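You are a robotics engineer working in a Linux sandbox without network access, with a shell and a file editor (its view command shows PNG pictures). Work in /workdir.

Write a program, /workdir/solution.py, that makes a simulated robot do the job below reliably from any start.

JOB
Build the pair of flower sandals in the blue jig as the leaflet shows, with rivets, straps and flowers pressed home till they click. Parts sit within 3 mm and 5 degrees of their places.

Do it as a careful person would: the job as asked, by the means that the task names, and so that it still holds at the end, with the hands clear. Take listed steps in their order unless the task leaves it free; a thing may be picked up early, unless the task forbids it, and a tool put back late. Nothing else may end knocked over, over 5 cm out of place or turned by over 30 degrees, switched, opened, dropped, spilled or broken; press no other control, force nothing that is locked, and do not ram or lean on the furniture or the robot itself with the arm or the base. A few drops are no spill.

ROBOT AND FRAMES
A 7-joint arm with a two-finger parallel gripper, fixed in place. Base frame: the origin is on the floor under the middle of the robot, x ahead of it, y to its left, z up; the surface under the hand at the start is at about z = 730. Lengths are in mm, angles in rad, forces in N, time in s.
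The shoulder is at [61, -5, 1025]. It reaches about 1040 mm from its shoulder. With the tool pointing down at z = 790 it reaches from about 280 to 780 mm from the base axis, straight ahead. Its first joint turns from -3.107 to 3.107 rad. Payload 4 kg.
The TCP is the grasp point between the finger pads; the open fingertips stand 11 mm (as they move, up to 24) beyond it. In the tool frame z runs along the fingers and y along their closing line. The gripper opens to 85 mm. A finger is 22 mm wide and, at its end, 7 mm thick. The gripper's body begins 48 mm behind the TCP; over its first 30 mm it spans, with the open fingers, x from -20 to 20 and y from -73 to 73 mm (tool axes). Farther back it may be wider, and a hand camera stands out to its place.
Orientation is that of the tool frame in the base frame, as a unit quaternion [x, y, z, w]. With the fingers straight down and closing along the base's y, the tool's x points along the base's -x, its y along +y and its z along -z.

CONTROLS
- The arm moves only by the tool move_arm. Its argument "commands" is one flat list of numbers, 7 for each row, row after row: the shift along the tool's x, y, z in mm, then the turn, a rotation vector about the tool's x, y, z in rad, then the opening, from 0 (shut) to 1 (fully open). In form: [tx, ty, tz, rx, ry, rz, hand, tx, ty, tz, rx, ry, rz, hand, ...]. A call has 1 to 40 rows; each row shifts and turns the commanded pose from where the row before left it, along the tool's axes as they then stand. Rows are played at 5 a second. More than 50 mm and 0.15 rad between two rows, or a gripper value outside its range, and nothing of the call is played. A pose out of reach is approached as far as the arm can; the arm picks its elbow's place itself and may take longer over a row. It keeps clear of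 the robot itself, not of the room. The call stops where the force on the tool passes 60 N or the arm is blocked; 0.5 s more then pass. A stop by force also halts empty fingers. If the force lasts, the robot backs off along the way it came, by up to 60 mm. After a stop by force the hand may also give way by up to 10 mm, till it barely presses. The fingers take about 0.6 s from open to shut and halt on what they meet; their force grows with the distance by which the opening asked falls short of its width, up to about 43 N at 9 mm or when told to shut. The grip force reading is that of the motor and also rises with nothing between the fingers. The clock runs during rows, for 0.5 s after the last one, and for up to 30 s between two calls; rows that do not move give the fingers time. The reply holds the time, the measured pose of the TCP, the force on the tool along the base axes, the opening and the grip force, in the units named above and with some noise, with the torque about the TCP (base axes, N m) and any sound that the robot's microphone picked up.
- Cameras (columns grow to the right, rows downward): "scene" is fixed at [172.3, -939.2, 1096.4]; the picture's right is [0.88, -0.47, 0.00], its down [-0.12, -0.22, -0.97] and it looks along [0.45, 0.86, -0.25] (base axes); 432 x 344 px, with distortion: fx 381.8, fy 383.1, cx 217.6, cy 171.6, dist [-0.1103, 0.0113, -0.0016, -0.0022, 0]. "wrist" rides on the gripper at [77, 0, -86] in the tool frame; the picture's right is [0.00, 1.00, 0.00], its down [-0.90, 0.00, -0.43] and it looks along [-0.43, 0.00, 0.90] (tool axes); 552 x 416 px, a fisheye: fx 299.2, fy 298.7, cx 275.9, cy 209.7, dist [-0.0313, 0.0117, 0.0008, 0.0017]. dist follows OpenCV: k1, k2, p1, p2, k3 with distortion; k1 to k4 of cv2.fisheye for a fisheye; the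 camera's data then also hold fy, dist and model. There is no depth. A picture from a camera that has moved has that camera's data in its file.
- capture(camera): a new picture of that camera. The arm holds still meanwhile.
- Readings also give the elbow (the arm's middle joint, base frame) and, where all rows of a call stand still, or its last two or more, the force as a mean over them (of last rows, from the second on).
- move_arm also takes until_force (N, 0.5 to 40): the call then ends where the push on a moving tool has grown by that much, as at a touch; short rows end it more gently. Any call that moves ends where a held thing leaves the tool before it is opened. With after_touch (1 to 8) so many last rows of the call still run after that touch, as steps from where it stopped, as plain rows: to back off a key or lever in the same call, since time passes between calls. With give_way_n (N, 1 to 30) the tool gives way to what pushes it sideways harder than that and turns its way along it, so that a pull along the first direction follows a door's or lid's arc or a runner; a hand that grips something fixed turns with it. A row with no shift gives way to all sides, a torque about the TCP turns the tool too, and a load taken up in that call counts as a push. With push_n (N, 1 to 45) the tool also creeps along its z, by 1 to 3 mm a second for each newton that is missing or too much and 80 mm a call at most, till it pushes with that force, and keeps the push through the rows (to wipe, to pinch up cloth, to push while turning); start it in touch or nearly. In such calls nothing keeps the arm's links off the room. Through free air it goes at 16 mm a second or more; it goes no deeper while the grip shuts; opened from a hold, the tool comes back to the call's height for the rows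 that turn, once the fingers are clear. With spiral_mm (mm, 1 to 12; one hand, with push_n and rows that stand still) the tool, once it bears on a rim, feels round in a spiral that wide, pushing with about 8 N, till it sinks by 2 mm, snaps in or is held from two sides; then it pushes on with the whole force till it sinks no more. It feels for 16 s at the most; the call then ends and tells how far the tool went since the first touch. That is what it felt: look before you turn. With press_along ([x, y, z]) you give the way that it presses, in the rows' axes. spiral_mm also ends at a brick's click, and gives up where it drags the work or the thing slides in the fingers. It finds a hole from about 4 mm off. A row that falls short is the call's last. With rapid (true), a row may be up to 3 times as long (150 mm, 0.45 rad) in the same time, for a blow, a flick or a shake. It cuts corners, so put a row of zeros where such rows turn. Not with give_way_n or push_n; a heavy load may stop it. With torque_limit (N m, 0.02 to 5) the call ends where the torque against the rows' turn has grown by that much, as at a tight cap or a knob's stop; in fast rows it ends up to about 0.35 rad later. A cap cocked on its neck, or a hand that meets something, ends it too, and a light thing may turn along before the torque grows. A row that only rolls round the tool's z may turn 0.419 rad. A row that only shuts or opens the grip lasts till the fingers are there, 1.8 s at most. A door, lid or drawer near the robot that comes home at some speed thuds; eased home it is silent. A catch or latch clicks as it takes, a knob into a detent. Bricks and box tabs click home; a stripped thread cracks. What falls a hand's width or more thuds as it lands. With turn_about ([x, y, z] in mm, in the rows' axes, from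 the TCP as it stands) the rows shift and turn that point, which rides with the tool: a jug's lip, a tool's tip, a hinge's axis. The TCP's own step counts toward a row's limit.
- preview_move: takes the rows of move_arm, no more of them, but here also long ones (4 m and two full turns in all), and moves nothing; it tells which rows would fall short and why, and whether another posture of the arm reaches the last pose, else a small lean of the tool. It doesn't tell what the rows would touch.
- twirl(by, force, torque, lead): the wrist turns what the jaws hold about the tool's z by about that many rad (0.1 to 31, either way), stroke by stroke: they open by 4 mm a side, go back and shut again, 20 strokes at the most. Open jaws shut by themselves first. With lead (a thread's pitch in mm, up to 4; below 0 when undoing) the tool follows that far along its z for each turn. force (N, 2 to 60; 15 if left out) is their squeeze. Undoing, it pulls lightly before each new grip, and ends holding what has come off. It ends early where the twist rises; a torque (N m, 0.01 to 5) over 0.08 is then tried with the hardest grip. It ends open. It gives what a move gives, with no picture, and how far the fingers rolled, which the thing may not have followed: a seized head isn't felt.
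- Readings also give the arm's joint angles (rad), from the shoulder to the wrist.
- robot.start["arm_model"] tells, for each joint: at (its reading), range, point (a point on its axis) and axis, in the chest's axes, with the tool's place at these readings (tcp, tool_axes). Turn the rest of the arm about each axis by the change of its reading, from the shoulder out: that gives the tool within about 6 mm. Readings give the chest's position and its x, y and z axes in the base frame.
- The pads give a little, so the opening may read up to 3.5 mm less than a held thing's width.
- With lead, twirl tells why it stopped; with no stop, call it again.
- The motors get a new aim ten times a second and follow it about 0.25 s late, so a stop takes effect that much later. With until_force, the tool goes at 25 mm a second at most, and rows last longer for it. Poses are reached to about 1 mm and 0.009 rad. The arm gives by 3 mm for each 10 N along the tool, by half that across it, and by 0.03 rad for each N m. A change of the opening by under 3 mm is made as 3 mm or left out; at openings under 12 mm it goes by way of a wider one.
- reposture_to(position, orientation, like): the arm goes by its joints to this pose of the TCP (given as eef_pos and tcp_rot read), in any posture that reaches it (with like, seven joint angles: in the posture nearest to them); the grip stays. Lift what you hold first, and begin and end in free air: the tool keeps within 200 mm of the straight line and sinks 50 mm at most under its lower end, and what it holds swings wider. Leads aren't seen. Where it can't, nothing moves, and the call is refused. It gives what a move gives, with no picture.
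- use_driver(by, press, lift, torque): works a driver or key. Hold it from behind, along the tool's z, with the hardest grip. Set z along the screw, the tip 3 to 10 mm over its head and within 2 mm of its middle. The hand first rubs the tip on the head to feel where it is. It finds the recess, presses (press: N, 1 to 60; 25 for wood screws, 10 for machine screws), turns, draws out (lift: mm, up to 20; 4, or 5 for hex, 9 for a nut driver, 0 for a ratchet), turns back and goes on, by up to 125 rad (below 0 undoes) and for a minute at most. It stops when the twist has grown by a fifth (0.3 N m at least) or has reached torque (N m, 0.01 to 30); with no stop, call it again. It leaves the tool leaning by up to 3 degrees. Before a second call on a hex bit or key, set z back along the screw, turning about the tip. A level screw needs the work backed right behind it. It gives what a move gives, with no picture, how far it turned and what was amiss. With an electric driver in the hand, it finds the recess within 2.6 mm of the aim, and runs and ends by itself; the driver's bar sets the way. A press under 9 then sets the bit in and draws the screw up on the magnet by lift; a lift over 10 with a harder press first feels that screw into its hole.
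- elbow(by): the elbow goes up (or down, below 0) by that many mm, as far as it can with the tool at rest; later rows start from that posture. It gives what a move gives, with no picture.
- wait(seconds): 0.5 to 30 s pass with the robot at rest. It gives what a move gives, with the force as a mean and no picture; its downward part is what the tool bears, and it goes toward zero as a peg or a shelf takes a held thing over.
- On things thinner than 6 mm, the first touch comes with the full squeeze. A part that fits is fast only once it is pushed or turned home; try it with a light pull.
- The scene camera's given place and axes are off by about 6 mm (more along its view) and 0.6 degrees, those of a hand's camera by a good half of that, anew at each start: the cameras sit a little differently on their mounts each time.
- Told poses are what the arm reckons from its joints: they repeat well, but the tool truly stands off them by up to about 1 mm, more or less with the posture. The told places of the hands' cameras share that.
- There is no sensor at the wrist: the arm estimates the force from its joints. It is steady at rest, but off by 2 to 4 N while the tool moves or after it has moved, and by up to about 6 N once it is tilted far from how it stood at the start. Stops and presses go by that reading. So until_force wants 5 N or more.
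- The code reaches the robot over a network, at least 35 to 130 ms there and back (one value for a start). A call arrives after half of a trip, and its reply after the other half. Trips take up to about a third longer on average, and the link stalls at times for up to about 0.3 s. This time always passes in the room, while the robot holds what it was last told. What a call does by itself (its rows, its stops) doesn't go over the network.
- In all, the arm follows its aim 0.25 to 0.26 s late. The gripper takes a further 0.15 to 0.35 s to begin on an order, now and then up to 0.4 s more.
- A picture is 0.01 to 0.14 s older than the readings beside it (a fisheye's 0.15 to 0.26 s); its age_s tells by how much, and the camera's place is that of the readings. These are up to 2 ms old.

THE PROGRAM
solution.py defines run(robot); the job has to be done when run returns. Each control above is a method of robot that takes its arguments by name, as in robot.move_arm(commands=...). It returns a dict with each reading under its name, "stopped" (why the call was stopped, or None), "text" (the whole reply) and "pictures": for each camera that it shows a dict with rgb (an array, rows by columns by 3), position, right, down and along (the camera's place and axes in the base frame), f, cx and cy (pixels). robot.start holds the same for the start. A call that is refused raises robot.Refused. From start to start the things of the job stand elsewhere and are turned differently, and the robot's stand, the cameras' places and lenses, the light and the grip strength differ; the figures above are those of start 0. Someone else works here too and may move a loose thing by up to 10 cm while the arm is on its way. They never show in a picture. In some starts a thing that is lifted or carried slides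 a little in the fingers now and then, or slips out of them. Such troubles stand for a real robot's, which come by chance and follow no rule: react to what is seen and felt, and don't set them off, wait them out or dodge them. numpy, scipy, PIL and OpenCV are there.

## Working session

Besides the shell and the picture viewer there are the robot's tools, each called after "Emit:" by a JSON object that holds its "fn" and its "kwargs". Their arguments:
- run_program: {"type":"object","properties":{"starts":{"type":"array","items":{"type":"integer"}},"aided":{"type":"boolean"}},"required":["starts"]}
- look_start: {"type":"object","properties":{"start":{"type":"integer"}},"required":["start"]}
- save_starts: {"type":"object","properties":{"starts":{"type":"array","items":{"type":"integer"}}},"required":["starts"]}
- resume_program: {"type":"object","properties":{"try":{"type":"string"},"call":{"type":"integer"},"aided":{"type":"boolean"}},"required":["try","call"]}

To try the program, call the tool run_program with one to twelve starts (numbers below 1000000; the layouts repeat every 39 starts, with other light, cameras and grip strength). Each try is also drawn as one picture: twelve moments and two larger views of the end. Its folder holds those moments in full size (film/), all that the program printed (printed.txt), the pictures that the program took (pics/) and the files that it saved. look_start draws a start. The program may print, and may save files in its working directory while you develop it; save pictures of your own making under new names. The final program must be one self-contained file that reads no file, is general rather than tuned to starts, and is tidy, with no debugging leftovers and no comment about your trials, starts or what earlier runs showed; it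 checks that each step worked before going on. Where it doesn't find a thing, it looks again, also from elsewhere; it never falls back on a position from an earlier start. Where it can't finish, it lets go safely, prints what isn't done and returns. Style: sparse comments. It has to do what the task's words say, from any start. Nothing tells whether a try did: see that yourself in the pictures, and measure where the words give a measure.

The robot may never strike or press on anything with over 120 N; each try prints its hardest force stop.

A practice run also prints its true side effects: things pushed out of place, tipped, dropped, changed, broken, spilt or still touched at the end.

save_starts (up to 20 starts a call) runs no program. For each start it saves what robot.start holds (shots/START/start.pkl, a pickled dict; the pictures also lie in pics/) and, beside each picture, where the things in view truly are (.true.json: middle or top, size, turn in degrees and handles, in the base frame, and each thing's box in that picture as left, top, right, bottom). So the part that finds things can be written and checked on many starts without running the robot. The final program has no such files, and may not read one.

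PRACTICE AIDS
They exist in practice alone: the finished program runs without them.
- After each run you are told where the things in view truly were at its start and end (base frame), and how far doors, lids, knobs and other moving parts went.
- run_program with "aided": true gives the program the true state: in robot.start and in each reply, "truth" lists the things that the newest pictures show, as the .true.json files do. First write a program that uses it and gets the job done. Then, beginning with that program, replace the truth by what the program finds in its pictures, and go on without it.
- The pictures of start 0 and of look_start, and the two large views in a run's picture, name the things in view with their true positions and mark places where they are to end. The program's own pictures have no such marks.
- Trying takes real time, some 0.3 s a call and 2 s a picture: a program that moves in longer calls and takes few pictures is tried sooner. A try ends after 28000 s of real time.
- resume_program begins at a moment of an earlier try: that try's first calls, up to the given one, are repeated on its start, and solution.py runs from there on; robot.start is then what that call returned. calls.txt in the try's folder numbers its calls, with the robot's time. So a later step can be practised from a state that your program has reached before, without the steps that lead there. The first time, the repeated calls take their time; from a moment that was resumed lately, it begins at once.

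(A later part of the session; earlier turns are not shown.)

```bash
cd /workdir && cat src/a_geom.py src/b_mesh.py src/c_view.py
```

```text
"""Builds the pair of flower sandals in the jig, guided by the hand camera."""
import functools
import itertools

import cv2
import numpy as np
from scipy import ndimage
from scipy.interpolate import CubicSpline
from scipy.optimize import least_squares
from scipy.spatial.transform import Rotation

EX, EY, EZ = np.eye(3)


# ---------------------------------------------------------------- poses

def unit(v):
    v = np.asarray(v, float)
    return v / np.maximum(np.linalg.norm(v, axis=-1, keepdims=True), 1e-12)


def cross(a, b):
    return a[..., [1, 2, 0]] * b[..., [2, 0, 1]] - a[..., [2, 0, 1]] * b[..., [1, 2, 0]]


def rotation(w):
    angle = np.sqrt(np.dot(w, w))
    if angle < 1e-12:
        return np.eye(3)
    x, y, z = np.asarray(w) / angle
    K = np.array([[0, -z, y], [z, 0, -x], [-y, x, 0]])
    return np.eye(3) + np.sin(angle) * K + (1 - np.cos(angle)) * K @ K


def rotations(axis, angles):
    K = np.cross(np.eye(3), axis)
    angles = np.asarray(angles, float)[..., None, None]
    return np.eye(3) + np.sin(angles) * K + (1 - np.cos(angles)) * (K @ K)


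def rotvec(R):
    return Rotation.from_matrix(R).as_rotvec()


def pose(p=(0, 0, 0), R=None):
    T = np.eye(4)
    T[:3, 3] = p
    if R is not None:
        T[:3, :3] = R
    return T


def shift(x=0.0, y=0.0, z=0.0):
    return pose((x, y, z))


def turn(axis, degrees):
    return pose(R=rotation(np.radians(degrees) * np.asarray(axis, float)))


def inv(T):
    return pose(-T[:3, :3].T @ T[:3, 3], T[:3, :3].T)


def apply(T, P):
    return np.asarray(P, float) @ T[:3, :3].T + T[:3, 3]


def nudge(T, d):
    """T shifted by d[:3] and turned about its own origin by d[3:], in outer axes."""
    return pose(T[:3, 3] + d[:3], rotation(d[3:]) @ T[:3, :3])


def gap(A, B):
    """The nudge that takes A to B."""
    return np.r_[B[:3, 3] - A[:3, 3], rotvec(B[:3, :3] @ A[:3, :3].T)]


def apart(A, B):
    d = gap(A, B)
    return np.linalg.norm(d[:3]), np.degrees(np.linalg.norm(d[3:]))


def heading(v):
    return np.degrees(np.arctan2(v[1], v[0]))


def tilt(T):
    return np.degrees(np.arccos(np.clip(T[2, 2], -1, 1)))


def bearing(degrees):
    return np.array([np.cos(np.radians(degrees)), np.sin(np.radians(degrees)), 0.0])


# ---------------------------------------------------------------- meshes

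class Mesh:
    """Triangles, with points along the edges that can show in a picture."""

    def __init__(self, solids, spacing=2.0, marks=()):
        verts, tris, edges, count = [], [], [], 0
        for rings, caps in solids:
            rings = np.asarray(rings, float)
            n, m = rings.shape[:2]
            index = count + np.arange(n * m).reshape(n, m)
            verts += [rings.reshape(-1, 3), rings[[0, -1]].mean(1)]
            count += n * m + 2
            faces = [(index[i, j], index[i, (j + 1) % m], index[i + 1, (j + 1) % m], index[i + 1, j])
                     for i in range(n - 1) for j in range(m)]
            if caps:
                faces += [(index[0, (j + 1) % m], index[0, j], count - 2) for j in range(m)]
                faces += [(index[-1, j], index[-1, (j + 1) % m], count - 1) for j in range(m)]
            V = np.vstack(verts)
            sides = {}
            for f in faces:
                normal = unit(cross(V[f[2]] - V[f[0]], V[f[-1]] - V[f[1]]) if len(f) == 4
                              else cross(V[f[1]] - V[f[0]], V[f[2]] - V[f[0]]))
                tris += [(f[0], f[k], f[k + 1]) for k in range(1, len(f) - 1)]
                for a, b in zip(f, f[1:] + f[:1]):
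                    sides.setdefault((min(a, b), max(a, b)), []).append((a, b, normal))
            edges += [(*s[0], s[1][2]) for s in sides.values() if len(s) == 2 and s[0][2] @ s[1][2] < 0.9999]
        for loop in marks:
            loop = np.asarray(loop, float)
            verts.append(loop)
            for j in range(len(loop)):
                a, b = (j + 1) % len(loop), j
                edges.append((count + a, count + b, EZ, unit(cross(loop[b] - loop[a], -EZ))))
            count += len(loop)
        self.V, self.tris, self.spacing = np.vstack(verts), np.array(tris), spacing
        a, b, n1, n2 = (np.array(c) for c in zip(*edges))
        length = np.linalg.norm(self.V[b] - self.V[a], axis=1)
        reps = np.maximum(1, np.round(length / spacing)).astype(int)
        pick = np.repeat(np.arange(len(a)), reps)
        self.a, self.b, self.n1, self.n2 = a[pick], b[pick], n1[pick], n2[pick]
        self.along = np.concatenate([(np.arange(r) + 0.5) / r for r in reps])[:, None]
        self.weight = np.minimum(1, (length / reps)[pick] / spacing)
        self.sharp = np.sum(self.n1 * self.n2, 1) < 0.5
        self.P = self.V[self.a] * (1 - self.along) + self.V[self.b] * self.along
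        self.tangent = unit(self.V[self.b] - self.V[self.a])
        self.centre = (self.V.min(0) + self.V.max(0)) / 2
        self.radius = np.linalg.norm(self.V - self.centre, axis=1).max()

    def surface(self):
        """Points spread over the faces, about one to the square millimetre."""
        A, B, C = (self.V[self.tris[:, k]] for k in range(3))
        total = np.cumsum(np.linalg.norm(cross(B - A, C - A), axis=1) / 2)
        n = np.arange(int(total[-1]))
        face = np.searchsorted(total, n)
        u, v = np.sqrt(n * 0.7548777 % 1)[:, None], (n * 0.5698403 % 1)[:, None]
        return np.vstack([A[face] * (1 - u) + u * (B[face] * v + C[face] * (1 - v)), self.P])

    def hides(self, eye, P, slack=0.6):
        """Which of the points lie behind the mesh as seen from eye, all in its own frame."""
        A, B, C = (self.V[self.tris[:, k]] - eye for k in range(3))
        N = cross(B - A, C - A)
        depth = np.sum(N * A, 1)
        front = depth < 0
        A, B, C, N, depth = A[front], B[front], C[front], N[front], depth[front]
        D = P - eye
        D = (D * (1 - slack / np.linalg.norm(D, axis=1, keepdims=True))).T
        inside = (cross(A, B) @ D <= 0) & (cross(B, C) @ D <= 0) & (cross(C, A) @ D <= 0)
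        return np.any(inside & (N @ D < depth[:, None]), 0)

    def edges_from(self, eye):
        """Indices of the edge points seen from eye, and for each whether its first face shows."""
        D = unit(eye - self.P)
        f1, f2 = np.sum(D * self.n1, 1), np.sum(D * self.n2, 1)
        index = np.flatnonzero((f1 * f2 < 0) | (self.sharp & (f1 + f2 > 0)))
        index = index[~self.hides(eye, self.P[index])]
        return index, f1[index], f2[index]

    def brighter_side(self, index, f1, f2, up):
        """+1 where the first face should be the brighter side of an edge, -1 for the second, 0 if unclear."""
        lit = [np.where(f > 0.1, np.maximum(n[index] @ up, 0), 0) for f, n in ((f1, self.n1), (f2, self.n2))]
        return np.where(np.abs(lit[0] - lit[1]) > 0.45, np.sign(lit[0] - lit[1]), 0)


def ring(xy, z):
    return np.c_[xy, np.full(len(xy), z)]


def circle(radius, at=(0, 0), n=20):
    t = np.arange(n) * 2 * np.pi / n
    return np.c_[np.cos(t), np.sin(t)] * radius + at


def rectangle(x, y, length, width):
    return np.array([[1, -1], [1, 1], [-1, 1], [-1, -1]]) * (length / 2, width / 2) + (x, y)


def prism(xy, z0, z1):
    return [ring(xy, z0), ring(xy, z1)], True


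def lathe(profile, at=(0, 0), n=20):
    return [ring(circle(r, at, n), z) for r, z in profile], True


def smooth(points, n, closed=True):
    points = np.asarray(points, float)
    if closed:
        points = np.vstack([points, points[:1]])
    s = np.r_[0, np.cumsum(np.linalg.norm(np.diff(points, axis=0), axis=1))]
    curve = CubicSpline(s, points, bc_type='periodic' if closed else 'natural')
    return curve(np.linspace(0, s[-1], n, endpoint=not closed))


def normals(xy, closed=True):
    t = unit(np.roll(xy, -1, 0) - np.roll(xy, 1, 0) if closed else np.gradient(xy, axis=0))
    return np.c_[t[:, 1], -t[:, 0]]


def mirrored(xy, side):
    return xy if side > 0 else (xy * (1, -1))[::-1]


# ---------------------------------------------------------------- pictures

class View:
    """A picture of the hand camera, with the tool's pose at that moment."""

    def __init__(self, picture, lens, opening):
        self.lens = lens
        self.focal = np.array([picture['f'], picture['fy']])
        self.centre = np.array([picture['cx'], picture['cy']])
        self.dist = np.asarray(picture['dist'], float)
        self.tool = lens.told(picture) @ inv(lens.mount)
        self.opening = opening
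        self.rgb = cv2.GaussianBlur(np.asarray(picture['rgb'], np.float32), (0, 0), 0.6)
        self.size = np.array(self.rgb.shape[1::-1])
        self.free = self._free_of_hand()

    @property
    def camera(self):
        return self.tool @ self.lens.mount @ self.lens.error

    def _pixels(self, C):
        r = np.hypot(C[..., 0], C[..., 1]) + 1e-9
        t = np.arctan2(r, C[..., 2])
        k, t2 = self.dist, t * t
        scale = t * (1 + t2 * (k[0] + t2 * (k[1] + t2 * (k[2] + t2 * k[3])))) / r
        return C[..., :2] * scale[..., None] * self.focal + self.centre

    def project(self, P):
        return self._pixels(apply(inv(self.camera), P))

    def _free_of_hand(self):
        """For each pixel: 0 shows nothing, 1 only what is between the fingers, 2 anything."""
        free = np.zeros(self.size[::-1], np.uint8)
        cv2.circle(free, tuple(int(c) for c in self.centre), int(1.02 * self.focal[0]), 2, -1)
        to_camera = inv(self.lens.mount @ self.lens.error)
        for box, level in hand_outline(self.opening):
            corners = self._pixels(apply(to_camera, box))
            cv2.fillConvexPoly(free, cv2.convexHull(np.round(corners).astype(np.int32)), level)
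        return cv2.erode(free, np.ones((5, 5), np.uint8), borderValue=0)

    def shows(self, uv, level=2):
        u, v = np.moveaxis(np.clip(np.round(uv), 0, self.size - 1).astype(int), -1, 0)
        return self.free[v, u] >= level

    def level(self, P):
        Q = apply(inv(self.tool), P)
        between = (np.abs(Q[:, 1]) < self.opening / 2 + 0.5) & (Q[:, 0] > -13) & (Q[:, 2] < fingertip(self.opening) + 12)
        return np.where(between, 1, 2)

    @property
    def eye(self):
        return self.camera[:3, 3]

    def sample(self, uv):
        flat = uv.reshape(-1, 2).astype(np.float32)
        n = len(flat)
        flat = np.vstack([flat, np.zeros((-n % 512 + 512, 2), np.float32)]).reshape(-1, 512, 2)
        out = cv2.remap(self.rgb, flat, None, cv2.INTER_LINEAR, borderMode=cv2.BORDER_REPLICATE)
        return out.reshape(-1, 3)[:n].reshape(*uv.shape[:-1], 3)


class Lens:
    """Where the hand camera sits on the tool: as told, and the error found by calibration."""

    def __init__(self, start):
        tool = pose(start['eef_pos'], Rotation.from_quat(start['tcp_rot']).as_matrix())
        self.mount = inv(tool) @ self.told(start['pictures']['wrist'])
        self.error = np.eye(4)

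    @staticmethod
    def told(picture):
        axes = np.array([picture['right'], picture['down'], picture['along']], float).T
        return pose(picture['position'], Rotation.from_matrix(axes).as_matrix())


def box_points(x, y, z, n=4):
    return np.array(list(itertools.product(*(np.linspace(*r, n) for r in (x, y, z)))))


def fingertip(opening):
    """How far the fingertips stand beyond the TCP."""
    return np.interp(opening, [0, 8.4, 21.3, 42.1, 64, 85.3], [24, 24, 23.4, 21.2, 17.2, 11])


def hand_outline(opening):
    h, tip = opening / 2, fingertip(opening)
    boxes = []
    for s in (1, -1):
        boxes += [(box_points((-11, 11), (s * h, s * (h + 7.5)), (tip - 38, tip - 1)), 1),
                  (box_points((-8, 8), (s * (h + 6), s * (h + 14)), (tip - 45, tip - 7)), 1),
                  (box_points((-13, 13), (s * h, s * (h + 21)), (tip - 70, tip - 42)), 1),
                  (np.vstack([box_points((-13, 13), (s * (h + 12), s * (h + 31)), (tip - 60, tip - 48)),
                              box_points((-13, 13), (s * 14, s * (h / 2 + 50)), (-78, -68))]), 1)]
    return boxes + [(box_points((-20, 20), (-38, 38), (-78, -60), 7), 0)]
```

```bash
cd /workdir && cat src/d_fit.py src/e_parts.py
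```

```text
# ---------------------------------------------------------------- fitting edges

class Sight:
    """The edge points of a posed mesh that one view shows."""

    def __init__(self, view, mesh, T, screens=()):
        eye = apply(inv(T), view.eye)
        index, f1, f2 = mesh.edges_from(eye)
        P = apply(T, mesh.P[index])
        level = view.level(P)
        keep = view.shows(view.project(P), level)
        for other, U in screens:
            keep &= ~other.hides(apply(inv(U), view.eye), apply(inv(U), P))
        self.share = mesh.weight[index][keep].sum() / max(mesh.weight[index].sum(), 1e-6)
        self.view, self.mesh, self.index, self.level = view, mesh, index[keep], level[keep, None]
        self.lit = mesh.brighter_side(index, f1, f2, T[2, :3])[keep]
        ray = unit(eye - mesh.P[self.index])
        self.weight = mesh.weight[self.index] * np.linalg.norm(cross(ray, mesh.tangent[self.index]), axis=1)

    def _lay(self, T):
        """Places, pixels, pixel normals (away from the first face) and their gradients."""
        P = apply(T, self.mesh.P[self.index])
        uv = self.view.project(P[None] + 0.1 * np.vstack([np.zeros(3), np.eye(3)])[:, None])
        J = (uv[1:] - uv[0]) / 0.1
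        t = unit(np.einsum('knc,nk->nc', J, self.mesh.tangent[self.index] @ T[:3, :3].T))
        n = np.c_[-t[:, 1], t[:, 0]]
        return P, uv[0], n, np.einsum('knc,nc->nk', J, n)

    def _profile(self, uv, n, reach):
        """Edge strength (0 to 1) and raw slope across each point, every half pixel."""
        steps = np.arange(-2 * reach - 2, 2 * reach + 3) / 2
        spots = uv[:, None] + steps[None, :, None] * n[:, None]
        side = 0.8 * np.c_[n[:, 1], -n[:, 0]][:, None]
        colour = (self.view.sample(spots + side) + self.view.sample(spots - side)) / 2
        change = colour[:, 4:] - colour[:, :-4]
        slope = np.linalg.norm(change, axis=2)
        level = np.linalg.norm(colour[:, 4:] + colour[:, :-4], axis=2) / 2
        contrast = slope / (0.1 * np.minimum(level, 220) + 7)
        wrong_way = (change[..., 0] + change[..., 2]) * self.lit[:, None] > 0
        strength = contrast ** 2 / (1 + contrast ** 2) * np.where(wrong_way, 0.3, 1)
        return strength * self.view.shows(spots[:, 2:-2], self.level), slope, steps[2:-2]

    def measure(self, T, sigma):
        P, uv, n, grad = self._lay(T)
        strength, slope, steps = self._profile(uv, n, int(np.ceil(2.5 * sigma + 1)))
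        a, b, c = slope[:, :-2], slope[:, 1:-1], slope[:, 2:]
        offset = steps[1:-1] + 0.25 * np.clip((a - c) / np.minimum(a - 2 * b + c, -1e-6), -1, 1)
        merit = strength[:, 1:-1] * ((b >= a) & (b > c)) * np.exp(-0.5 * (offset / sigma) ** 2)
        best = merit.argmax(1)
        rows = np.arange(len(best))
        return P, grad, offset[rows, best], merit[rows, best]


class Fit:
    """Refines the pose T of a mesh against views; spread is how far it may lie from T (mm, rad).

    A riding pose is in the tool's frame. The score is the share of the expected outline that is there."""

    def __init__(self, mesh, T, views, spread, sigmas=(4, 3, 2, 1.5, 1.2, 1), prior=None, screens=(), riding=False):
        prior = T if prior is None else prior
        stiff = np.diag(1 / np.asarray(spread, float) ** 2) if np.ndim(spread) == 1 else np.linalg.inv(spread)
        frames = [v.tool if riding else np.eye(4) for v in views]
        sights, self.info = [], np.zeros((6, 6))
        for k, sigma in enumerate(sigmas):
            if k % 2 == 0:
                sights = [(Sight(v, mesh, F @ T, screens), F) for v, F in zip(views, frames)]
                sights = [(s, F) for s, F in sights if len(s.index) > 3]
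            for _ in range(2):
                self.info, pull = np.zeros((6, 6)), stiff @ gap(T, prior)
                for sight, F in sights:
                    P, grad, offset, merit = sight.measure(F @ T, sigma)
                    grad, P = grad @ F[:3, :3], apply(inv(F), P)
                    J = np.c_[grad, cross(P - T[:3, 3], grad)]
                    w = merit * sight.weight / sigma ** 2
                    self.info += J.T @ (J * w[:, None])
                    pull += J.T @ (w * offset)
                T = nudge(T, np.linalg.solve(self.info + stiff, pull))
        total = sum(s.weight.sum() for s, _ in sights) + 1e-6
        self.pose = T
        self.score = sum(s.measure(F @ T, 1.2)[3] @ s.weight for s, F in sights) / total
        self.share = max([s.share for s, _ in sights], default=0)
        self.length = total * mesh.spacing / max(sum(s.share for s, _ in sights), 0.3)


# ---------------------------------------------------------------- searching

class Template:
    """The edges that a mesh resting as given shows from above, with the direction in which they brighten."""

    def __init__(self, mesh, rest, symmetry=360, count=70):
        self.mesh, self.rest = mesh, rest
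        index, f1, f2 = mesh.edges_from(apply(inv(self.rest), (0, 0, 400)))
        lit = mesh.brighter_side(index, f1, f2, rest[2, :3])
        tangent = mesh.tangent[index] @ rest[:3, :3].T
        weight = mesh.weight[index] * np.hypot(tangent[:, 0], tangent[:, 1]) * np.abs(lit)
        total = np.cumsum(weight)
        count = min(count, int(total[-1]))
        pick = np.searchsorted(total, (np.arange(count) + 0.5) * total[-1] / count)
        self.points = apply(self.rest, mesh.P[index[pick]])
        self.angles = np.arctan2(tangent[pick, 1], tangent[pick, 0]) + lit[pick] * np.pi / 2
        self.yaws = np.linspace(0, symmetry, int(np.ceil(np.radians(symmetry) * mesh.radius / 5)), endpoint=False)


class Relief:
    """Edge strength by direction on level planes, averaged over views: the planes that things reach stay sharp."""
    BINS, STEP = 16, 4.0

    def __init__(self, views, low, high, cell=2.0):
        self.views, self.low, self.cell = views, np.asarray(low, float), cell
        x, y = (np.arange(a, b, cell) for a, b in zip(low, high))
        self.xy = np.stack(np.meshgrid(x, y, indexing='ij'), -1)
        self.layers = {}

    def layer(self, z):
        k = int(round(z / self.STEP))
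        if k not in self.layers:
            P = np.dstack([self.xy, np.full(self.xy.shape[:2], k * self.STEP)])
            total, weights = np.zeros((self.BINS, *P.shape[:2]), np.float32), np.zeros(P.shape[:2], np.float32)
            for view in self.views:
                uv, ray = view.project(P), view.eye - P
                far = np.linalg.norm(ray, axis=2)
                weight = ndimage.minimum_filter(view.shows(uv), 3) * (np.maximum(ray[..., 2], 0) / far) ** 4 * (200 / far) ** 2
                if weight.any():
                    box = ndimage.find_objects((weight > 0).astype(np.uint8))[0]
                    sharp = view.focal[0] / np.min(far) * self.cell
                    total[(slice(None), *box)] += self._responses(view, uv[box], sharp) * weight[box].astype(np.float32)
                    weights += weight
            self.layers[k] = (total / (weights + 0.02) * 255).astype(np.uint8)
        return self.layers[k]

    def _responses(self, view, uv, pixels):
        red = cv2.GaussianBlur(np.ascontiguousarray(view.rgb[..., 0]), (0, 0), 0.25 * pixels)
        level = np.log(cv2.remap(red, uv.astype(np.float32), None, cv2.INTER_LINEAR) + 25)
        gx, gy = cv2.Sobel(level, -1, 0, 1) / 4, cv2.Sobel(level, -1, 1, 0) / 4
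        square = gx * gx + gy * gy + 1e-9
        strength, size = square / (square + 0.15 ** 2), np.sqrt(square)
        out = []
        for angle in np.arange(self.BINS) * 2 * np.pi / self.BINS:
            along = np.maximum((gx * float(np.cos(angle)) + gy * float(np.sin(angle))) / size, 0) ** 2
            response = strength * along * along
            out.append(cv2.addWeighted(cv2.dilate(response, np.ones((3, 3))), 0.6, response, 0.4, 0))
        return np.array(out)

    def scan(self, template, floor, yaws=None):
        """The best match of the template at each cell, and the yaw that gives it."""
        shape, best = self.xy.shape[:2], 0
        turned = np.zeros(shape, np.float32)
        for yaw in template.yaws if yaws is None else yaws:
            P = apply(turn(EZ, yaw), template.points)
            bins = np.round((template.angles + np.radians(yaw)) * self.BINS / (2 * np.pi)).astype(int) % self.BINS
            total = np.zeros(shape, np.uint16)
            for (i, j), z, b in zip(np.round(P[:, :2] / self.cell).astype(int), P[:, 2], bins):
                source = self.layer(floor + z)[b, max(i, 0):max(shape[0] + i, 0), max(j, 0):max(shape[1] + j, 0)]
                total[max(-i, 0):max(-i, 0) + source.shape[0], max(-j, 0):max(-j, 0) + source.shape[1]] += source
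            turned[total > best] = yaw
            best = np.maximum(best, total)
        return best / (255 * len(template.points)), turned

    def matches(self, template, floor, allowed=True, least=0.3, most=6, yaws=None):
        """The best separate matches, as (strength, pose)."""
        strength, turned = self.scan(template, floor, yaws)
        strength = strength * allowed
        size = int(0.6 * template.mesh.radius / self.cell) * 2 + 1
        peaks = np.argwhere((strength >= ndimage.maximum_filter(strength, size)) & (strength > least))
        peaks = sorted(map(tuple, peaks), key=lambda p: -strength[p])[:most]
        return [(strength[p], shift(*self.xy[p], floor) @ turn(EZ, turned[p]) @ template.rest) for p in peaks]


# ---------------------------------------------------------------- the kit
# Part frames: x toward the toe, y to the left, z up, origin underneath. Side is +1 left, -1 right.

SOLE = np.array([
    (-62.9, 0.8), (-59.9, -11.1), (-50.4, -19.0), (-38.6, -22.6), (-26.3, -23.3), (-14.0, -21.2), (-1.8, -21.2),
    (9.8, -25.8), (21.4, -29.7), (33.8, -30.6), (46.0, -29.0), (57.9, -25.5), (67.2, -17.6), (69.8, -5.4),
    (66.0, 6.2), (57.3, 15.1), (47.3, 22.3), (36.3, 27.8), (24.2, 30.2), (11.9, 28.7), (-0.2, 26.1),
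    (-12.4, 24.6), (-24.8, 24.5), (-37.1, 23.1), (-48.9, 19.6), (-59.0, 12.4)])
RIM = np.array([
    (-65.6, 35.1), (-52.5, 24.8), (-36.2, 21.0), (-19.7, 19.1), (-3.0, 17.2), (13.6, 14.9), (30.2, 14.1),
    (46.8, 16.1), (62.0, 23.2), (68.8, 38.0), (64.9, 54.1), (52.9, 65.8), (38.7, 74.7), (22.8, 79.2),
    (6.1, 78.0), (-10.5, 75.8), (-27.1, 74.1), (-43.6, 71.5), (-59.1, 65.2), (-68.1, 51.6)])
POCKET = (-3.2, 46.8)
POST = 36.8
LAYER = 8.0
# x, y, half the distance between the two slots, their length
SLOTS = {'heel strap': (-32.9, 0.0, 17.2, 12.9), 'instep strap': (-3.0, 2.0, 17.2, 14.8),
         'toe strap': (30.9, -1.6, 22.9, 16.8)}
# The fixed things, from the middle of the jig's top.
JIG_TOP = 753.0
BOARD_Z, BENCH_Z = -14.0, -23.0
BOARD = (-256, 120, 442)
BLOCK = (-141.5, 370)
PEG = (-200.2, 55)


def sole_mesh(kind, side):
    solids, marks = [prism(mirrored(smooth(SOLE, 64), side), 0, LAYER)], []
    for x, top in ((-POST, 32), (POST, 28)):
        if kind == 'outsole':
            solids.append(lathe([(4, LAYER), (4, top - 1.5), (3, top)], (x, 0), 12))
        else:
            marks.append(ring(circle(4.45, (x, 0), 12), LAYER))
    if kind == 'footbed':
        marks += [ring(rectangle(x, side * y + s * half, length, 4), LAYER)
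                  for x, y, half, length in SLOTS.values() for s in (1, -1)]
    return Mesh(solids, 2.5, marks)


def jig_mesh():
    solids = [prism(rectangle(0, 0, 173.7, 193.1), BOARD_Z, 0)]
    for side in (1, -1):
        inner = mirrored(smooth(RIM, 56), side)
        outer = inner + 2.7 * normals(inner)
        solids.append(([ring(outer, 0), ring(outer, 4.3), ring(inner, 4.3), ring(inner, 0)], False))
    return Mesh(solids, 3.0)


def band(path, low, high, order):
    n = 1.68 * normals(path, False)
    corners = [np.c_[path + s * n, edge] for s, edge in ((-1, low), (-1, high), (1, high), (1, low))]
    return np.stack(corners, 1)[..., order], True


def tabs(half, width, height):
    return [([ring(rectangle(0, s * half, width - 1.4, 2.4), 0), ring(rectangle(0, s * half, width, 3.36), 1.5),
              ring(rectangle(0, s * half, width, 3.36), height)], True) for s in (1, -1)]


def arch_mesh(profile, tab, widths, extra=()):
    profile = np.array(profile)
    path = smooth(np.vstack([profile, profile[-2::-1] * (-1, 1)]), 23, False)
    width = np.interp(path[:, 1], (8, path[:, 1].max()), widths)
    return Mesh([band(path, -width / 2, width / 2, [2, 0, 1]), *tabs(profile[0, 0], tab, 8), *extra])


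def heel_mesh():
    profile = np.array([(6, 17.25), (-1, 17.25), (-7.9, 17.0), (-14.9, 15.2), (-21.9, 10.0), (-25.7, 0)])
    path = smooth(np.vstack([profile, profile[-2::-1] * (1, -1)]), 21, False)
    return Mesh([band(path, np.full(21, 26.0), np.full(21, 39.5), [0, 1, 2]), *tabs(17.25, 11.6, 26)])


def flower_mesh():
    star = circle(1, n=24) * np.tile([13.8, 11.7, 9.9, 11.7], 6)[:, None]
    return Mesh([prism(star, 3.5, 9.3), lathe([(4.7, 9.3), (4.2, 10.8), (2, 12)], n=12)], 1.5)


JIG = jig_mesh()
MESHES = {(kind, side): sole_mesh(kind, side) for kind in ('outsole', 'midsole', 'footbed') for side in (1, -1)}
MESHES.update({(kind, 0): mesh for kind, mesh in {
    'cushion': Mesh([prism(circle(14.5, n=28), 0, 4)], 2.5, [ring(circle(4.6, n=12), 4)]),
    'rivet': Mesh([lathe([(7.8, 0), (7.8, 6.2), (5, 7.4), (2, 8)])]),
    'heel strap': heel_mesh(),
    'instep strap': arch_mesh([(17.25, 8), (17.1, 15), (16, 26), (12.8, 36.9), (7.3, 43.3), (0, 44.6)], 14.1, (13.5, 16.3)),
    'toe strap': arch_mesh([(22.9, 8), (22.5, 14), (20.3, 21.9), (15.2, 28.1), (7.9, 31), (0, 31.7)], 15.8, (15, 19),
                           [lathe([(2, 33.4), (2, 37.5)], n=8)]),
    'flower': flower_mesh()}.items()})


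class Kind:
    """What is known about a sort of part.

    rests: how it can lie, as tilts back about y; turns: how many turns about z look alike (0: round);
    patches: where the pads may take it, as (x, half length, z low, z high); short: how far above its seat it is let go."""

    def __init__(self, count, rests, turns, patches, short, squeeze=4.5, clicks=False, width=None):
        self.count, self.rests, self.turns, self.patches = count, rests, turns, patches
        self.short, self.squeeze, self.clicks, self.width = short, squeeze, clicks, width


SOLE_PATCHES = [(-12, 6, 0, 8), (-28, 6, 0, 8), (27, 6, 0, 8)]
KINDS = {
    'outsole': Kind(1, [0], 1, SOLE_PATCHES, 3.0, squeeze=3.5),
    'midsole': Kind(1, [0], 1, SOLE_PATCHES, 1.0, squeeze=3.5),
    'footbed': Kind(1, [0], 1, SOLE_PATCHES, 1.0, squeeze=6),
    'cushion': Kind(2, [0], 0, [(0, 1, 0, 4)], 1.8, squeeze=3.5, width=29),
    'rivet': Kind(4, [0], 0, [(0, 1, 0, 6.5)], 1.3, clicks=True, width=15.9),
    'heel strap': Kind(2, [50], 1, [(0, 5.5, 6, 36)], 2.0, squeeze=5.5, clicks=True, width=38.6),
    'instep strap': Kind(2, [86, -86, 0], 2, [(0, 6.5, 0, 18)], 2.0, clicks=True, width=37.6),
    'toe strap': Kind(2, [86, -86, 0], 2, [(0, 7, 0, 15)], 2.0, clicks=True, width=49.1),
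    'flower': Kind(2, [0], 6, [(0, 1, 3.5, 9.3)], 1.3, clicks=True, width=24.8)}


def resting(mesh, degrees):
    """The pose of a mesh that lies tilted back by that much, with its middle over the origin."""
    T = turn(EY, -degrees)
    return shift(*-apply(T, mesh.centre)[:2], -apply(T, mesh.V)[:, 2].min()) @ T


class Part:
    def __init__(self, key, T, evidence=0.0):
        self.key, self.pose, self.evidence = key, T, evidence
        self.name, self.kind, self.mesh = key[0], KINDS[key[0]], MESHES[key]

    @property
    def centre(self):
        return apply(self.pose, self.mesh.centre)
```

```bash
cd /workdir && cat src/f_arm.py src/g_table.py
```

```text
# ---------------------------------------------------------------- the arm

class Kinematics:
    def __init__(self, start):
        model = start['arm_model']
        chest = pose(start['chest position'], np.array(start['chest axes'], float).T)
        self.at, self.limits = np.array(model['at']), np.array(model['range'])
        self.points = apply(chest, model['point'])
        self.axes = unit(np.array(model['axis']) @ chest[:3, :3].T)
        self.tool = chest @ pose(model['tcp'], Rotation.from_matrix(np.array(model['tool_axes']).T).as_matrix())
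        self.upright, points, _ = self.forward(np.zeros(7))
        self.shoulder = np.r_[points[0, :2], points[1, 2]]
        self.upper, self.fore = points[3, 2] - points[1, 2], points[5, 2] - points[3, 2]
        self.hand = self.upright[2, 3] - points[5, 2]

    def forward(self, q):
        R, t, points, axes = np.eye(3), np.zeros(3), [], []
        for point, axis, angle in zip(self.points, self.axes, q - self.at):
            points.append(R @ point + t)
            axes.append(R @ axis)
            R = R @ rotation(axis * angle)
            t = points[-1] - R @ point
        return pose(t, R) @ self.tool, np.array(points), np.array(axes)

    def follow(self, T, q, margin=0.08):
        """The joints near q that reach T, or None."""
        for _ in range(25):
            now, points, axes = self.forward(q)
            error = gap(now, T) / [300, 300, 300, 1, 1, 1]
            if np.linalg.norm(error) < 5e-4:
                return q
            J = np.vstack([cross(axes, now[:3, 3] - points).T / 300, axes.T])
            step = J.T @ np.linalg.solve(J @ J.T + 2e-4 * np.eye(6), error)
            q = np.clip(q + step * min(1, 0.4 / np.abs(step).max()), self.limits[:, 0] + margin, self.limits[:, 1] - margin)
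        return None

    def postures(self, T):
        """For each of the poses T, an easy posture with the elbow up and its awkwardness (infinite: out of reach)."""
        w = T[:, :3, 3] - self.hand * T[:, :3, 2] - self.shoulder
        cosine = (np.sum(w * w, 1) - self.upper ** 2 - self.fore ** 2) / (2 * self.upper * self.fore)
        q3, q4 = np.broadcast_arrays(np.array([0, 0.4, -0.4, 0.8, -0.8])[:, None], np.arccos(np.clip(cosine, -1, 1)))
        x, y, z = self.fore * np.sin(q4) * np.cos(q3), -self.fore * np.sin(q4) * np.sin(q3), self.upper + self.fore * np.cos(q4)
        q2 = np.arccos(np.clip(w[:, 2] / np.hypot(x, z), -1, 1)) - np.arctan2(x, z)
        q1 = np.arctan2(w[:, 1], w[:, 0]) - np.arctan2(y, x * np.cos(q2) + z * np.sin(q2))
        arm = rotations(EZ, q1) @ rotations(EY, q2) @ rotations(-EZ, q3) @ rotations(EY, q4)
        rest = arm.swapaxes(-1, -2) @ (T[:, :3, :3] @ self.upright[:3, :3].T)
        bend = np.arccos(np.clip(rest[..., 2, 2], -1, 1))
        q = np.concatenate([np.stack([q1, q2, q3, q4, -np.arctan2(s * rest[..., 1, 2], s * rest[..., 0, 2]), s * bend,
                                      -np.arctan2(s * rest[..., 2, 1], -s * rest[..., 2, 0])], -1) for s in (1, -1)])
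        size = np.abs(q)
        cost = (size[..., 2] + 4 * np.maximum(0, 0.35 - size[..., 5]) + 4 * np.maximum(0, size[..., 5] - 1.7)
                + 3 * np.maximum(0, size[..., 6] - 2.5) + 0.5 * np.maximum(0, size[..., 4] - 1.2)
                + 4 * np.maximum(0, 0.55 - q[..., 3]) + 5 * np.maximum(0, q[..., 3] - 2.2))
        cost[np.any(size > [2.2, 2.0, 1, 2.44, 1.9, 1.92, 2.88], -1) | (cosine > 0.972)] = np.inf
        best, rows = cost.argmin(0), np.arange(len(T))
        return q[best, rows], cost[best, rows]


class Arm:
    OPEN = 85.3

    def __init__(self, robot):
        self.robot = robot
        self.kin = Kinematics(robot.start)
        self.lens = Lens(robot.start)
        self.reading = robot.start
        self.aim = self.tool
        self.asked = self.opening
        self.clicks = 0

    @property
    def tool(self):
        return pose(self.reading['eef_pos'], Rotation.from_quat(self.reading['tcp_rot']).as_matrix())

    @property
    def joints(self):
        return np.array(self.reading['joint angles'], float)

    @property
    def opening(self):
        return float(self.reading['gripper_width'])

    @property
    def force(self):
        return np.array(self.reading['force'], float)

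    def _play(self, poses, **options):
        rows, before = [], self.aim
        for T in poses:
            step = inv(before) @ T
            rows += [*step[:3, 3], *rotvec(step[:3, :3]), float(np.clip(self.asked / self.OPEN, 0, 1))]
            before = T
        self.reading = self.robot.move_arm(commands=[float(x) for x in rows], **options)
        text = self.reading['text']
        self.clicks += 'click' in text
        whole = not self.reading['stopped'] and 'out of reach' not in text
        self.aim = before if whole else self.tool
        mm, degrees = apart(self.aim, self.tool)
        if (mm > 2 or degrees > 1.5) and np.linalg.norm(self.force) < 2.5:
            self.aim = self.tool
        return whole

    def run(self, targets, step=40.0, **options):
        """Straight lines through the targets. False if the arm stopped on the way."""
        poses, before = [], self.aim
        for T in targets:
            d = gap(before, T)
            n = int(np.ceil(max(np.linalg.norm(d[:3]) / step, np.linalg.norm(d[3:]) / 0.125, 1e-6)))
            poses += [nudge(before, d * (k + 1) / n) for k in range(n)]
            before = T
        return all(self._play(poses[k:k + 40], **options) for k in range(0, len(poses), 40))

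    def rest(self, rows=2, **options):
        return self._play([self.aim] * rows, **options)

    def grip(self, opening):
        self.asked = opening
        self.rest(1)
        return self.opening

    def settle(self, T, within=0.35, tries=6):
        """Comes to T as closely as the joints' steps allow."""
        self.run([T], 15)
        for k in range(tries):
            d = gap(self.tool, T)
            if np.hypot(d[0], d[1]) < within + 0.03 * k and abs(d[2]) < 0.6:
                break
            self.aim = nudge(self.aim, np.r_[-0.6 * d[:3], 0, 0, 0])
            self.run([T])

    def reposture(self, q):
        T = self.aim
        try:
            self.reading = self.robot.reposture_to(
                position=T[:3, 3].tolist(), orientation=Rotation.from_matrix(T[:3, :3]).as_quat().tolist(), like=q.tolist())
        except self.robot.Refused:
            return False
        self.aim = self.tool
        return not self.reading['stopped']

    def look(self):
        self.rest(1)
        return View(self.robot.capture(camera='wrist')['pictures']['wrist'], self.lens, self.opening)


def hand_pose(p, yaw, pitch=0.0):
    """The tool pointing down at p with its camera toward yaw; pitch raises the camera."""
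    return shift(*p) @ turn(EZ, yaw) @ turn(EY, -pitch) @ turn(EX, 180)


# ---------------------------------------------------------------- the bench

class Table:
    """The fixed things, the jig and the parts, and the heights that they make up."""
    LOW, HIGH = np.array([-480, -720]), np.array([320, 720])

    def __init__(self, jig):
        self.origin, self.jig = jig[:3, 3].copy(), jig
        self.loose, self.fitted = [], []
        self.board, self.bench = self.origin[2] + BOARD_Z, self.origin[2] + BENCH_Z
        x, y = np.meshgrid(*(np.arange(a, b) for a, b in zip(self.LOW, self.HIGH)), indexing='ij')
        z = np.where((x >= BOARD[0]) & (x <= BOARD[1] + 12) & (abs(y) <= BOARD[2]), BOARD_Z, BENCH_Z)
        self.ground = (z + self.origin[2]).astype(np.float32)
        z[(x >= BOARD[1] - 2) & (z == BOARD_Z)] += 16
        z[(abs(x - BLOCK[0]) < 5) & (abs(abs(y) - BLOCK[1]) < 9)] += 26
        z[np.hypot(x - PEG[0], abs(y) - PEG[1]) < 10.5] += 8
        z[np.hypot(x - PEG[0], abs(y) - PEG[1]) < 4] += 5
        z += np.clip((x - 148) * 3.5, 0, np.where(abs(y) < 380, 330, 70))
        z[y > 595], z[y < -590] = 500, 0
        self.fixed = (z + self.origin[2]).astype(np.float32)

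    def cell(self, P):
        ij = np.clip(P[..., :2] - (self.origin[:2] + self.LOW - 0.5), 0, self.HIGH - self.LOW - 1).astype(np.int32)
        return ij[..., 0], ij[..., 1]

    def paint(self, heights, mesh, T):
        P = apply(T, mesh.surface)
        P = P[np.argsort(P[:, 2])]
        heights[self.cell(P)] = np.maximum(heights[self.cell(P)], P[:, 2])

    def heights(self, without=None):
        heights = self.fixed.copy()
        self.paint(heights, JIG, self.jig)
        for part in self.loose + self.fitted:
            if part is not without:
                self.paint(heights, part.mesh, part.pose)
        return heights

    def flat_under(self, part, margin=3):
        """The level of the even ground under the part, or None where it lies over an edge."""
        P = apply(part.pose, part.mesh.V)
        levels = np.concatenate([self.ground[self.cell(P + d)] for d in margin * np.vstack([np.eye(3)[:2], -np.eye(3)[:2]])])
        return float(levels[0]) if np.ptp(levels) < 1 else None


@functools.cache
def hand_points():
    """Points on the hand as (place, share of the half width, share of the gap, share of the fingertip), fingers first."""
    def grid(xs, ys, zs):
        return list(itertools.product(xs, ys, zs))

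    fingers, body = [], []
    for s in (1, -1):
        for out in (0, 1 / 3, 2 / 3, 1):
            fingers += [(x, s * 7.5 * out, z, s, s * out, 1) for x, _, z in
                        grid((-11, -5.5, 0, 5.5, 11), [0], [0]) + grid((-11, 11), [0], (-5, -11, -18, -25, -32, -39))]
        fingers += [(x, s * y, z, s, s, 1) for x, _, z in grid((-8, -3, 3, 8), [0], (-7, -14, -22, -32)) for y in [min(14, 9.5 - z / 4)]]
        fingers += [(x, s * y, z, s, s, 1) for x, y, z in grid((-14, -7, 0, 7, 14), (0, 7, 14, 21), [-42])]
        body += [(x, s * y, z, s, s, 1) for x, y, z in grid((-14, 0, 14), (0, 13, 27), [-54])]
        body += [(x, s * y, z, s / 2, s / 2, 0) for x, y, z in grid((-18, 0, 18), (0, 16, 32, 48), (-48, -62, -76))]
    fixed = [(*xy, z) for z in np.arange(-74, -330, -17) for xy in circle(43, n=16)]
    fixed += grid((55, 70, 85, 100), (-16, 0, 16), (-78, -98, -118)) + grid((55, 70, 86), np.linspace(-45, 45, 7), (-142, -160, -178, -196))
    return np.array(fingers + body + [(*p, 0, 0, 0) for p in fixed], np.float32), len(fingers)


class Room:
    """Tests poses of the hand and of parts against the heights."""

    def __init__(self, table, without=None):
        self.table, self.heights = table, table.heights(without)
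        self.near = cv2.dilate(self.heights, np.ones((3, 3), np.uint8))
        self.wide = cv2.dilate(self.heights, cv2.getStructuringElement(cv2.MORPH_ELLIPSE, (19, 19)))

    def hand(self, T, width, gap, roomy=False):
        """How high the hand clears things at each pose T, while it closes by gap a side to width."""
        table, n = hand_points()
        width = np.broadcast_to(width, len(T)).astype(np.float32)
        P = np.repeat(table[None, :, :3], len(T), 0)
        P[..., 1] += width[:, None] / 2 * table[:, 3] + gap * table[:, 4]
        P[..., 2] += fingertip(width)[:, None] * table[:, 5]
        P = P @ T[:, :3, :3].swapaxes(1, 2).astype(np.float32) + T[:, None, :3, 3].astype(np.float32)
        fingers = P[:, :n, 2] - (self.wide if roomy else self.near)[self.table.cell(P[:, :n])]
        return np.minimum(fingers.min(1), (P[:, n:, 2] - self.wide[self.table.cell(P[:, n:])]).min(1) - 4)

    def part(self, mesh, T):
        P = apply(T, mesh.surface[::7])
        return np.min(P[:, 2] - self.wide[self.table.cell(P)])

    def spots(self, radius, near, shoulder, count):
        """Bare places on the board, within easy reach."""
        table = self.table
        bare = cv2.distanceTransform((np.abs(self.heights - table.board) < 0.5).astype(np.uint8), cv2.DIST_L2, 5)[::5, ::5]
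        xy = np.stack(np.meshgrid(*(np.arange(a, b, 5) for a, b in zip(table.LOW, table.HIGH)), indexing='ij'), -1) + table.origin[:2]
        reach = np.linalg.norm(xy - shoulder[:2], axis=2)
        merit = (np.minimum(bare - radius, 55) - 0.03 * np.linalg.norm(xy - near[:2], axis=2)
                 - 0.25 * np.maximum(np.abs(reach - 520) - 40, 0))
        merit[bare < 0.5 * radius + 12] = -np.inf
        found = []
        while len(found) < count and np.isfinite(merit.max()):
            found.append(xy[np.unravel_index(merit.argmax(), merit.shape)])
            merit[np.linalg.norm(xy - found[-1], axis=2) < 90] = -np.inf
        return found
```

```bash
cd /workdir && cat src/h_see.py src/i_plan.py
```

```text
# ---------------------------------------------------------------- finding things

def find_jig(view, low, high, cell, yaws=(0,)):
    """The jig as one view shows it, or None."""
    matches = Relief([view], low, high, cell).matches(Template(JIG, np.eye(4), count=150), JIG_TOP, least=0.15, most=3, yaws=yaws)
    fits = [Fit(JIG, T, [view], [6, 6, 8, 0.015, 0.015, 0.03], (6, 5, 4, 3, 2, 1.5, 1.2, 1)) for _, T in matches]
    best = max(fits, key=lambda f: f.score, default=None)
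    return best if best and best.score > 0.42 and best.share > 0.5 else None


def calibrate(lens, views, jig):
    """Finds the lens's error from views of the jig, whose height is known; returns the jig's pose."""
    place = jig[:3, 3]
    seen = [(v, f) for v in views if (f := find_jig(v, place[:2] - 125, place[:2] + 125, 2, [heading(jig[:3, 0])]))]
    if len(seen) < 4:
        return None
    x = np.r_[np.zeros(6), place, heading(jig[:3, 0])]
    for _ in range(3):
        terms = []
        for view, found in seen:
            doubt = 3 * np.linalg.inv(found.info + 1e-6 * np.eye(6)) + np.diag([0.3, 0.3, 0.3, 0.002, 0.002, 0.002]) ** 2
            terms.append((view.tool @ lens.mount, inv(view.camera) @ found.pose, np.linalg.cholesky(np.linalg.inv(doubt)).T))

        def residuals(x):
            error, J = nudge(np.eye(4), x[:6]), shift(*x[6:9]) @ turn(EZ, x[9])
            misses = [root @ gap(J, told @ error @ local) for told, local, root in terms]
            return np.concatenate([*misses, x[:6] / [5, 5, 6, 0.006, 0.006, 0.006], [(x[8] - place[2]) / 0.1]])

        x = least_squares(residuals, x, loss='soft_l1', f_scale=2, x_scale='jac').x
        lens.error, jig = nudge(np.eye(4), x[:6]), shift(*x[6:9]) @ turn(EZ, x[9])
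        seen = [(v, Fit(JIG, jig, [v], [2, 2, 2, 0.01, 0.01, 0.01], (3, 2, 1.2, 1))) for v, _ in seen]
    return jig if np.median([f.score for _, f in seen]) > 0.45 else None


def best_views(views, p, count=3):
    """The views that show the point p best."""
    around = p + 12 * np.vstack([np.eye(3)[:2], -np.eye(3)[:2]])
    merit = [v.shows(v.project(around)).mean() * unit(v.eye - p)[2] / np.linalg.norm(v.eye - p) for v in views]
    order = np.argsort(merit)[::-1][:count]
    return [views[k] for k in order if merit[k] > 0.4 * merit[order[0]]]


def colour_of(mesh, T, views):
    """The green and blue shares, against red, of the part's upper faces; glare only raises them."""
    A, B, C = (apply(T, mesh.V[mesh.tris[:, k]]) for k in range(3))
    area, P = cross(B - A, C - A)[:, 2], (A + B + C) / 3
    total = np.cumsum(np.maximum(area, 0))
    P = P[np.searchsorted(total, (np.arange(40) + 0.5) / 40 * total[-1])]
    shares = []
    for view in views:
        uv = view.project(P)
        keep = view.shows(uv) & ~mesh.hides(apply(inv(T), view.eye), apply(inv(T), P))
        if keep.sum() > 8:
            rgb = view.sample(uv[keep]) + 1
            shares.append(np.median(rgb[:, 1:] / rgb[:, :1], axis=0))
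    return np.min(shares, axis=0) if shares else np.full(2, np.nan)


def colour_fits(name, green, blue):
    yellow = green - blue
    if name in ('cushion', 'toe strap'):
        return green < 0.82 and yellow < 0.15
    if name in ('outsole', 'instep strap'):
        return green > 0.76 and blue > 0.52 and yellow < (0.25 if name == 'outsole' else 0.3)
    return green > 0.55 and yellow > {'rivet': 0.25, 'midsole': 0.2, 'heel strap': 0}.get(name, 0.1)


@functools.cache
def templates():
    """Each part in each way that it may lie: (key, template, the floors that it may lie on)."""
    found = []
    for key, mesh in MESHES.items():
        kind = KINDS[key[0]]
        rests = [(r, 0) for r in kind.rests if r >= 0] + {'heel strap': [(0, 0)], 'flower': [(55, 0), (55, 30)]}.get(key[0], [])
        for rest, spin in rests:
            symmetry = 360 if rest else 360 / (kind.turns or 360)
            found.append((key, Template(mesh, resting(mesh, rest) @ turn(EZ, spin), symmetry, 100 if key[1] else 60)))
    return found


def judge(key, T, views, spread, sigmas=(3, 2, 1.5, 1.2), screens=()):
    """The part fitted from T, with its evidence: the length of outline found beyond what chance gives."""
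    mesh = MESHES[key]
    fit = Fit(mesh, T, views, spread, sigmas, screens=screens)
    part = Part(key, fit.pose, (fit.score - 0.35) * fit.length)
    part.score = fit.score if fit.share > 0.4 and colour_fits(key[0], *colour_of(mesh, fit.pose, views)) else 0
    return part


def detect(table, views, low, high, known=()):
    """The loose parts that the views show between two corners, apart from the known ones."""
    low, high = np.maximum(low, table.origin[:2] + (-275, -580)), np.minimum(high, table.origin[:2] + (140, 580))
    relief = Relief(views, low - 70, high + 70)
    inside = np.all((relief.xy >= low) & (relief.xy <= high), axis=2)
    taken = table.ground.copy()
    for mesh, T in [(JIG, table.jig)] + [(p.mesh, p.pose) for p in [*known, *table.fitted]]:
        table.paint(taken, mesh, T)
    taken = cv2.dilate(taken, np.ones((3, 3), np.uint8))
    under = taken[table.cell(relief.xy)]
    floors = [(table.board, np.abs(under - table.board) < 1), (table.board - 5, ndimage.minimum_filter(under, 9) < table.board - 1),
              (table.origin[2], np.abs(under - table.origin[2] - 2) < 3)]
    candidates = []
    for key, template in templates():
        for floor, allowed in floors + [(table.board + 8, floors[0][1])] * (key[0] == 'cushion'):
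            if (allowed & inside).any():
                for _, T in relief.matches(template, floor, allowed & inside, 0.4, 2 * KINDS[key[0]].count + 2):
                    near = best_views(views, apply(T, template.mesh.centre))
                    candidates.append(judge(key, T, near, [4, 4, 3, 0.1, 0.1, 0.2] if KINDS[key[0]].turns else [4, 4, 2, 0.03, 0.03, 0.01]))
    found = []
    for part in sorted(candidates, key=lambda p: -p.evidence):
        P = apply(part.pose, part.mesh.surface)
        if part.score > 0.48 and np.mean(P[:, 2] < taken[table.cell(P)] - 3) < 0.2:
            found.append(part)
            for d in ((0, 0, 4), (2, 0, 4), (-2, 0, 4), (0, 2, 4), (0, -2, 4)):
                table.paint(taken, part.mesh, shift(*d) @ part.pose)
    return found


# ---------------------------------------------------------------- grasps and regrasps

WIDE_GAP, TIGHT_GAP = 8.0, 4.0


class Grasps:
    """The ways to hold a part: tool poses in its frame, with their widths and how poor each is."""

    def __init__(self, key):
        kind, points = KINDS[key[0]], MESHES[key].surface[::3]
        spins = range(0, 360, 30) if kind.turns in (0, 6) else (0,)
        rows = []
        for (x, half, low, high), lean in itertools.product(kind.patches, range(-180, 180, 10 if kind.clicks and len(spins) == 1 else 15)):
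            patch = box_points((x - half, x + half), (0, 0), (low, high), 9)[::-1]
            span = min(high - low, 14)
            for yaw, slide in itertools.product((0, 180), (0, -4, 4, -8, 8)):
                base = shift(x, 0, (low + high) / 2) @ turn(EY, lean) @ hand_pose((slide, 0, 0), yaw)
                on_pad, around = apply(inv(base), patch), apply(inv(base), points)
                for depth in np.arange(on_pad[:, 2].min() + 2.5, on_pad[:, 2].max() + 3, span / 6):
                    covered = np.mean((np.abs(on_pad[:, 0]) < 10.5) & (on_pad[:, 2] < depth) & (on_pad[:, 2] > depth - 36))
                    between = around[(np.abs(around[:, 0]) < 11) & (around[:, 2] < depth) & (around[:, 2] > depth - 38), 1]
                    if covered * (high - low) < 2.4 or len(between) < 10:
                        continue
                    width = kind.width or np.ptp(between) + 0.4
                    offset = shift(0, 0 if kind.width else (between.max() + between.min()) / 2, depth - fingertip(width))
                    if width < 66 and not self._fouls(apply(inv(offset), around), width):
                        poor = 2.5 * max(0, 1 - covered * (high - low) / span) ** 2 + (slide / 10) ** 2 + 0.4 * (x != kind.patches[0][0])
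                        rows += [(turn(EZ, spin) @ base @ offset, width, poor) for spin in spins]
        self.poses, self.widths, self.poor = (np.array(c) for c in zip(*rows))

    @staticmethod
    def _fouls(P, width):
        x, y, z = np.abs(P[:, 0]), np.abs(P[:, 1]), P[:, 2]
        return np.any((z < -68) | ((z < -42) & (x < -13 - 0.9 * z)) | ((z < fingertip(width) - 40) & (x < 21) & (y > width / 2 - 7)))


grasps_of = functools.cache(Grasps)


class Move:
    """One pick and put. The target is the part's pose at the end: in the jig if final, else on the board."""

    def __init__(self, grasp, width, gap, target, final):
        self.grasp, self.width, self.gap, self.target, self.final = grasp, width, gap, target, final


class Planner:
    REGRASP = 4.0

    def __init__(self, kin, table, part, shunned=()):
        self.kin, self.part, self.room = kin, part, Room(table, part)
        self.grasps = grasps_of(part.key)
        self.poor = self.grasps.poor.copy()
        for G in shunned:
            self.poor += 3 * (np.abs(self.grasps.poses[:, :3, :3] - G[:3, :3]).max((1, 2)) < 0.1) * (
                np.linalg.norm(self.grasps.poses[:, :3, 3] - G[:3, 3], axis=1) < 10)

    def effort(self, T, among, steepest=68, lift=30):
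        """What each grasp costs with the part at T (infinite where it can't be had), and the gap that it leaves."""
        cost, gaps = np.full(len(self.poor), np.inf), np.full(len(self.poor), TIGHT_GAP)
        index = np.flatnonzero(among)
        tools = T @ self.grasps.poses[index]
        pitch, roll = np.degrees(np.arccos(np.clip(-tools[:, 2, 2], -1, 1))), np.abs(tools[:, 2, 1])
        keep = (pitch < steepest) & (roll < 0.36)
        index, tools, extra = index[keep], tools[keep], ((pitch / 50) ** 3 + 8 * roll ** 2)[keep]
        if len(index):
            extra += np.maximum(self.kin.postures(tools)[1], self.kin.postures(shift(z=lift) @ tools)[1])
            keep = np.isfinite(extra)
            index, tools, extra = index[keep], tools[keep], extra[keep]
        for k in range(0, len(index), 300):
            i, t, e = index[k:k + 300], tools[k:k + 300], extra[k:k + 300]
            fits = self.room.hand(t, self.grasps.widths[i], TIGHT_GAP) > 0.7
            i, t, e = i[fits], t[fits], e[fits]
            roomy = self.room.hand(t, self.grasps.widths[i], WIDE_GAP + 1) > 0.7
            cost[i], gaps[i] = e + 0.8 * ~roomy, np.where(roomy, WIDE_GAP, TIGHT_GAP)
        return cost, gaps

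    def into_jig(self, goal, among):
        """The cost of each grasp at the goal, and which of the goal's look-alike poses it takes."""
        kind = self.part.kind
        poses = [goal @ turn(EZ, a) for a in np.linspace(0, 360, kind.turns or 12, endpoint=False)]
        costs = []
        for T in poses:
            tools = T @ self.grasps.poses
            facing = tools[:, :3, 0] @ goal[:3, 0]
            cost = self.effort(shift(z=kind.short) @ T, among & ((facing > 0.4) | (len(poses) < 3)), 33)[0]
            costs.append(cost + 12 * (1 + tools[:, 2, 2]) + 0.7 * (1 - facing))
        return np.min(costs, 0), [poses[k] for k in np.argmin(costs, 0)]

    def stages(self, count):
        mesh, table = self.part.mesh, self.room.table
        for xy in self.room.spots(mesh.radius, (self.part.centre + table.origin) / 2, self.kin.shoulder, count):
            for rest, yaw in itertools.product(self.part.kind.rests, range(0, 360, 30)):
                T = shift(*xy, table.board) @ turn(EZ, yaw) @ resting(mesh, rest)
                if self.room.part(mesh, T) > -0.5:
                    yield T

    def plan(self, goal, direct=True, held=None):
        """The first move of the cheapest way to the goal, or None."""
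        everything = np.ones(len(self.poor), bool)
        here, gaps = self.effort(self.part.pose, everything)
        here += self.poor
        if not np.isfinite(here).any():
            return None
        last, goals = self.into_jig(goal, everything)
        k = np.argmin(here + last)
        best, move = (here + last)[k] if direct else np.inf, Move(self.grasps.poses[k], self.grasps.widths[k], gaps[k], goals[k], True)
        for count in (2, 6):
            if best < self.REGRASP + 1 or (count > 2 and np.isfinite(best)):
                break
            stages = list(self.stages(count))
            if not stages:
                break
            there = np.array([self.effort(T, everything)[0] for T in stages])
            onward = last
            for _ in range(3):
                value = np.min(there + self.poor + onward, 1) + self.REGRASP
                onward = np.minimum(last, np.min(there + value[:, None], 0))
            total = here + there + value[:, None]
            s, k = np.unravel_index(total.argmin(), total.shape)
            if total[s, k] < best:
                best, move = total[s, k], Move(self.grasps.poses[k], self.grasps.widths[k], gaps[k], stages[s], False)
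        self.cost = best
        return move if np.isfinite(best) else None
```

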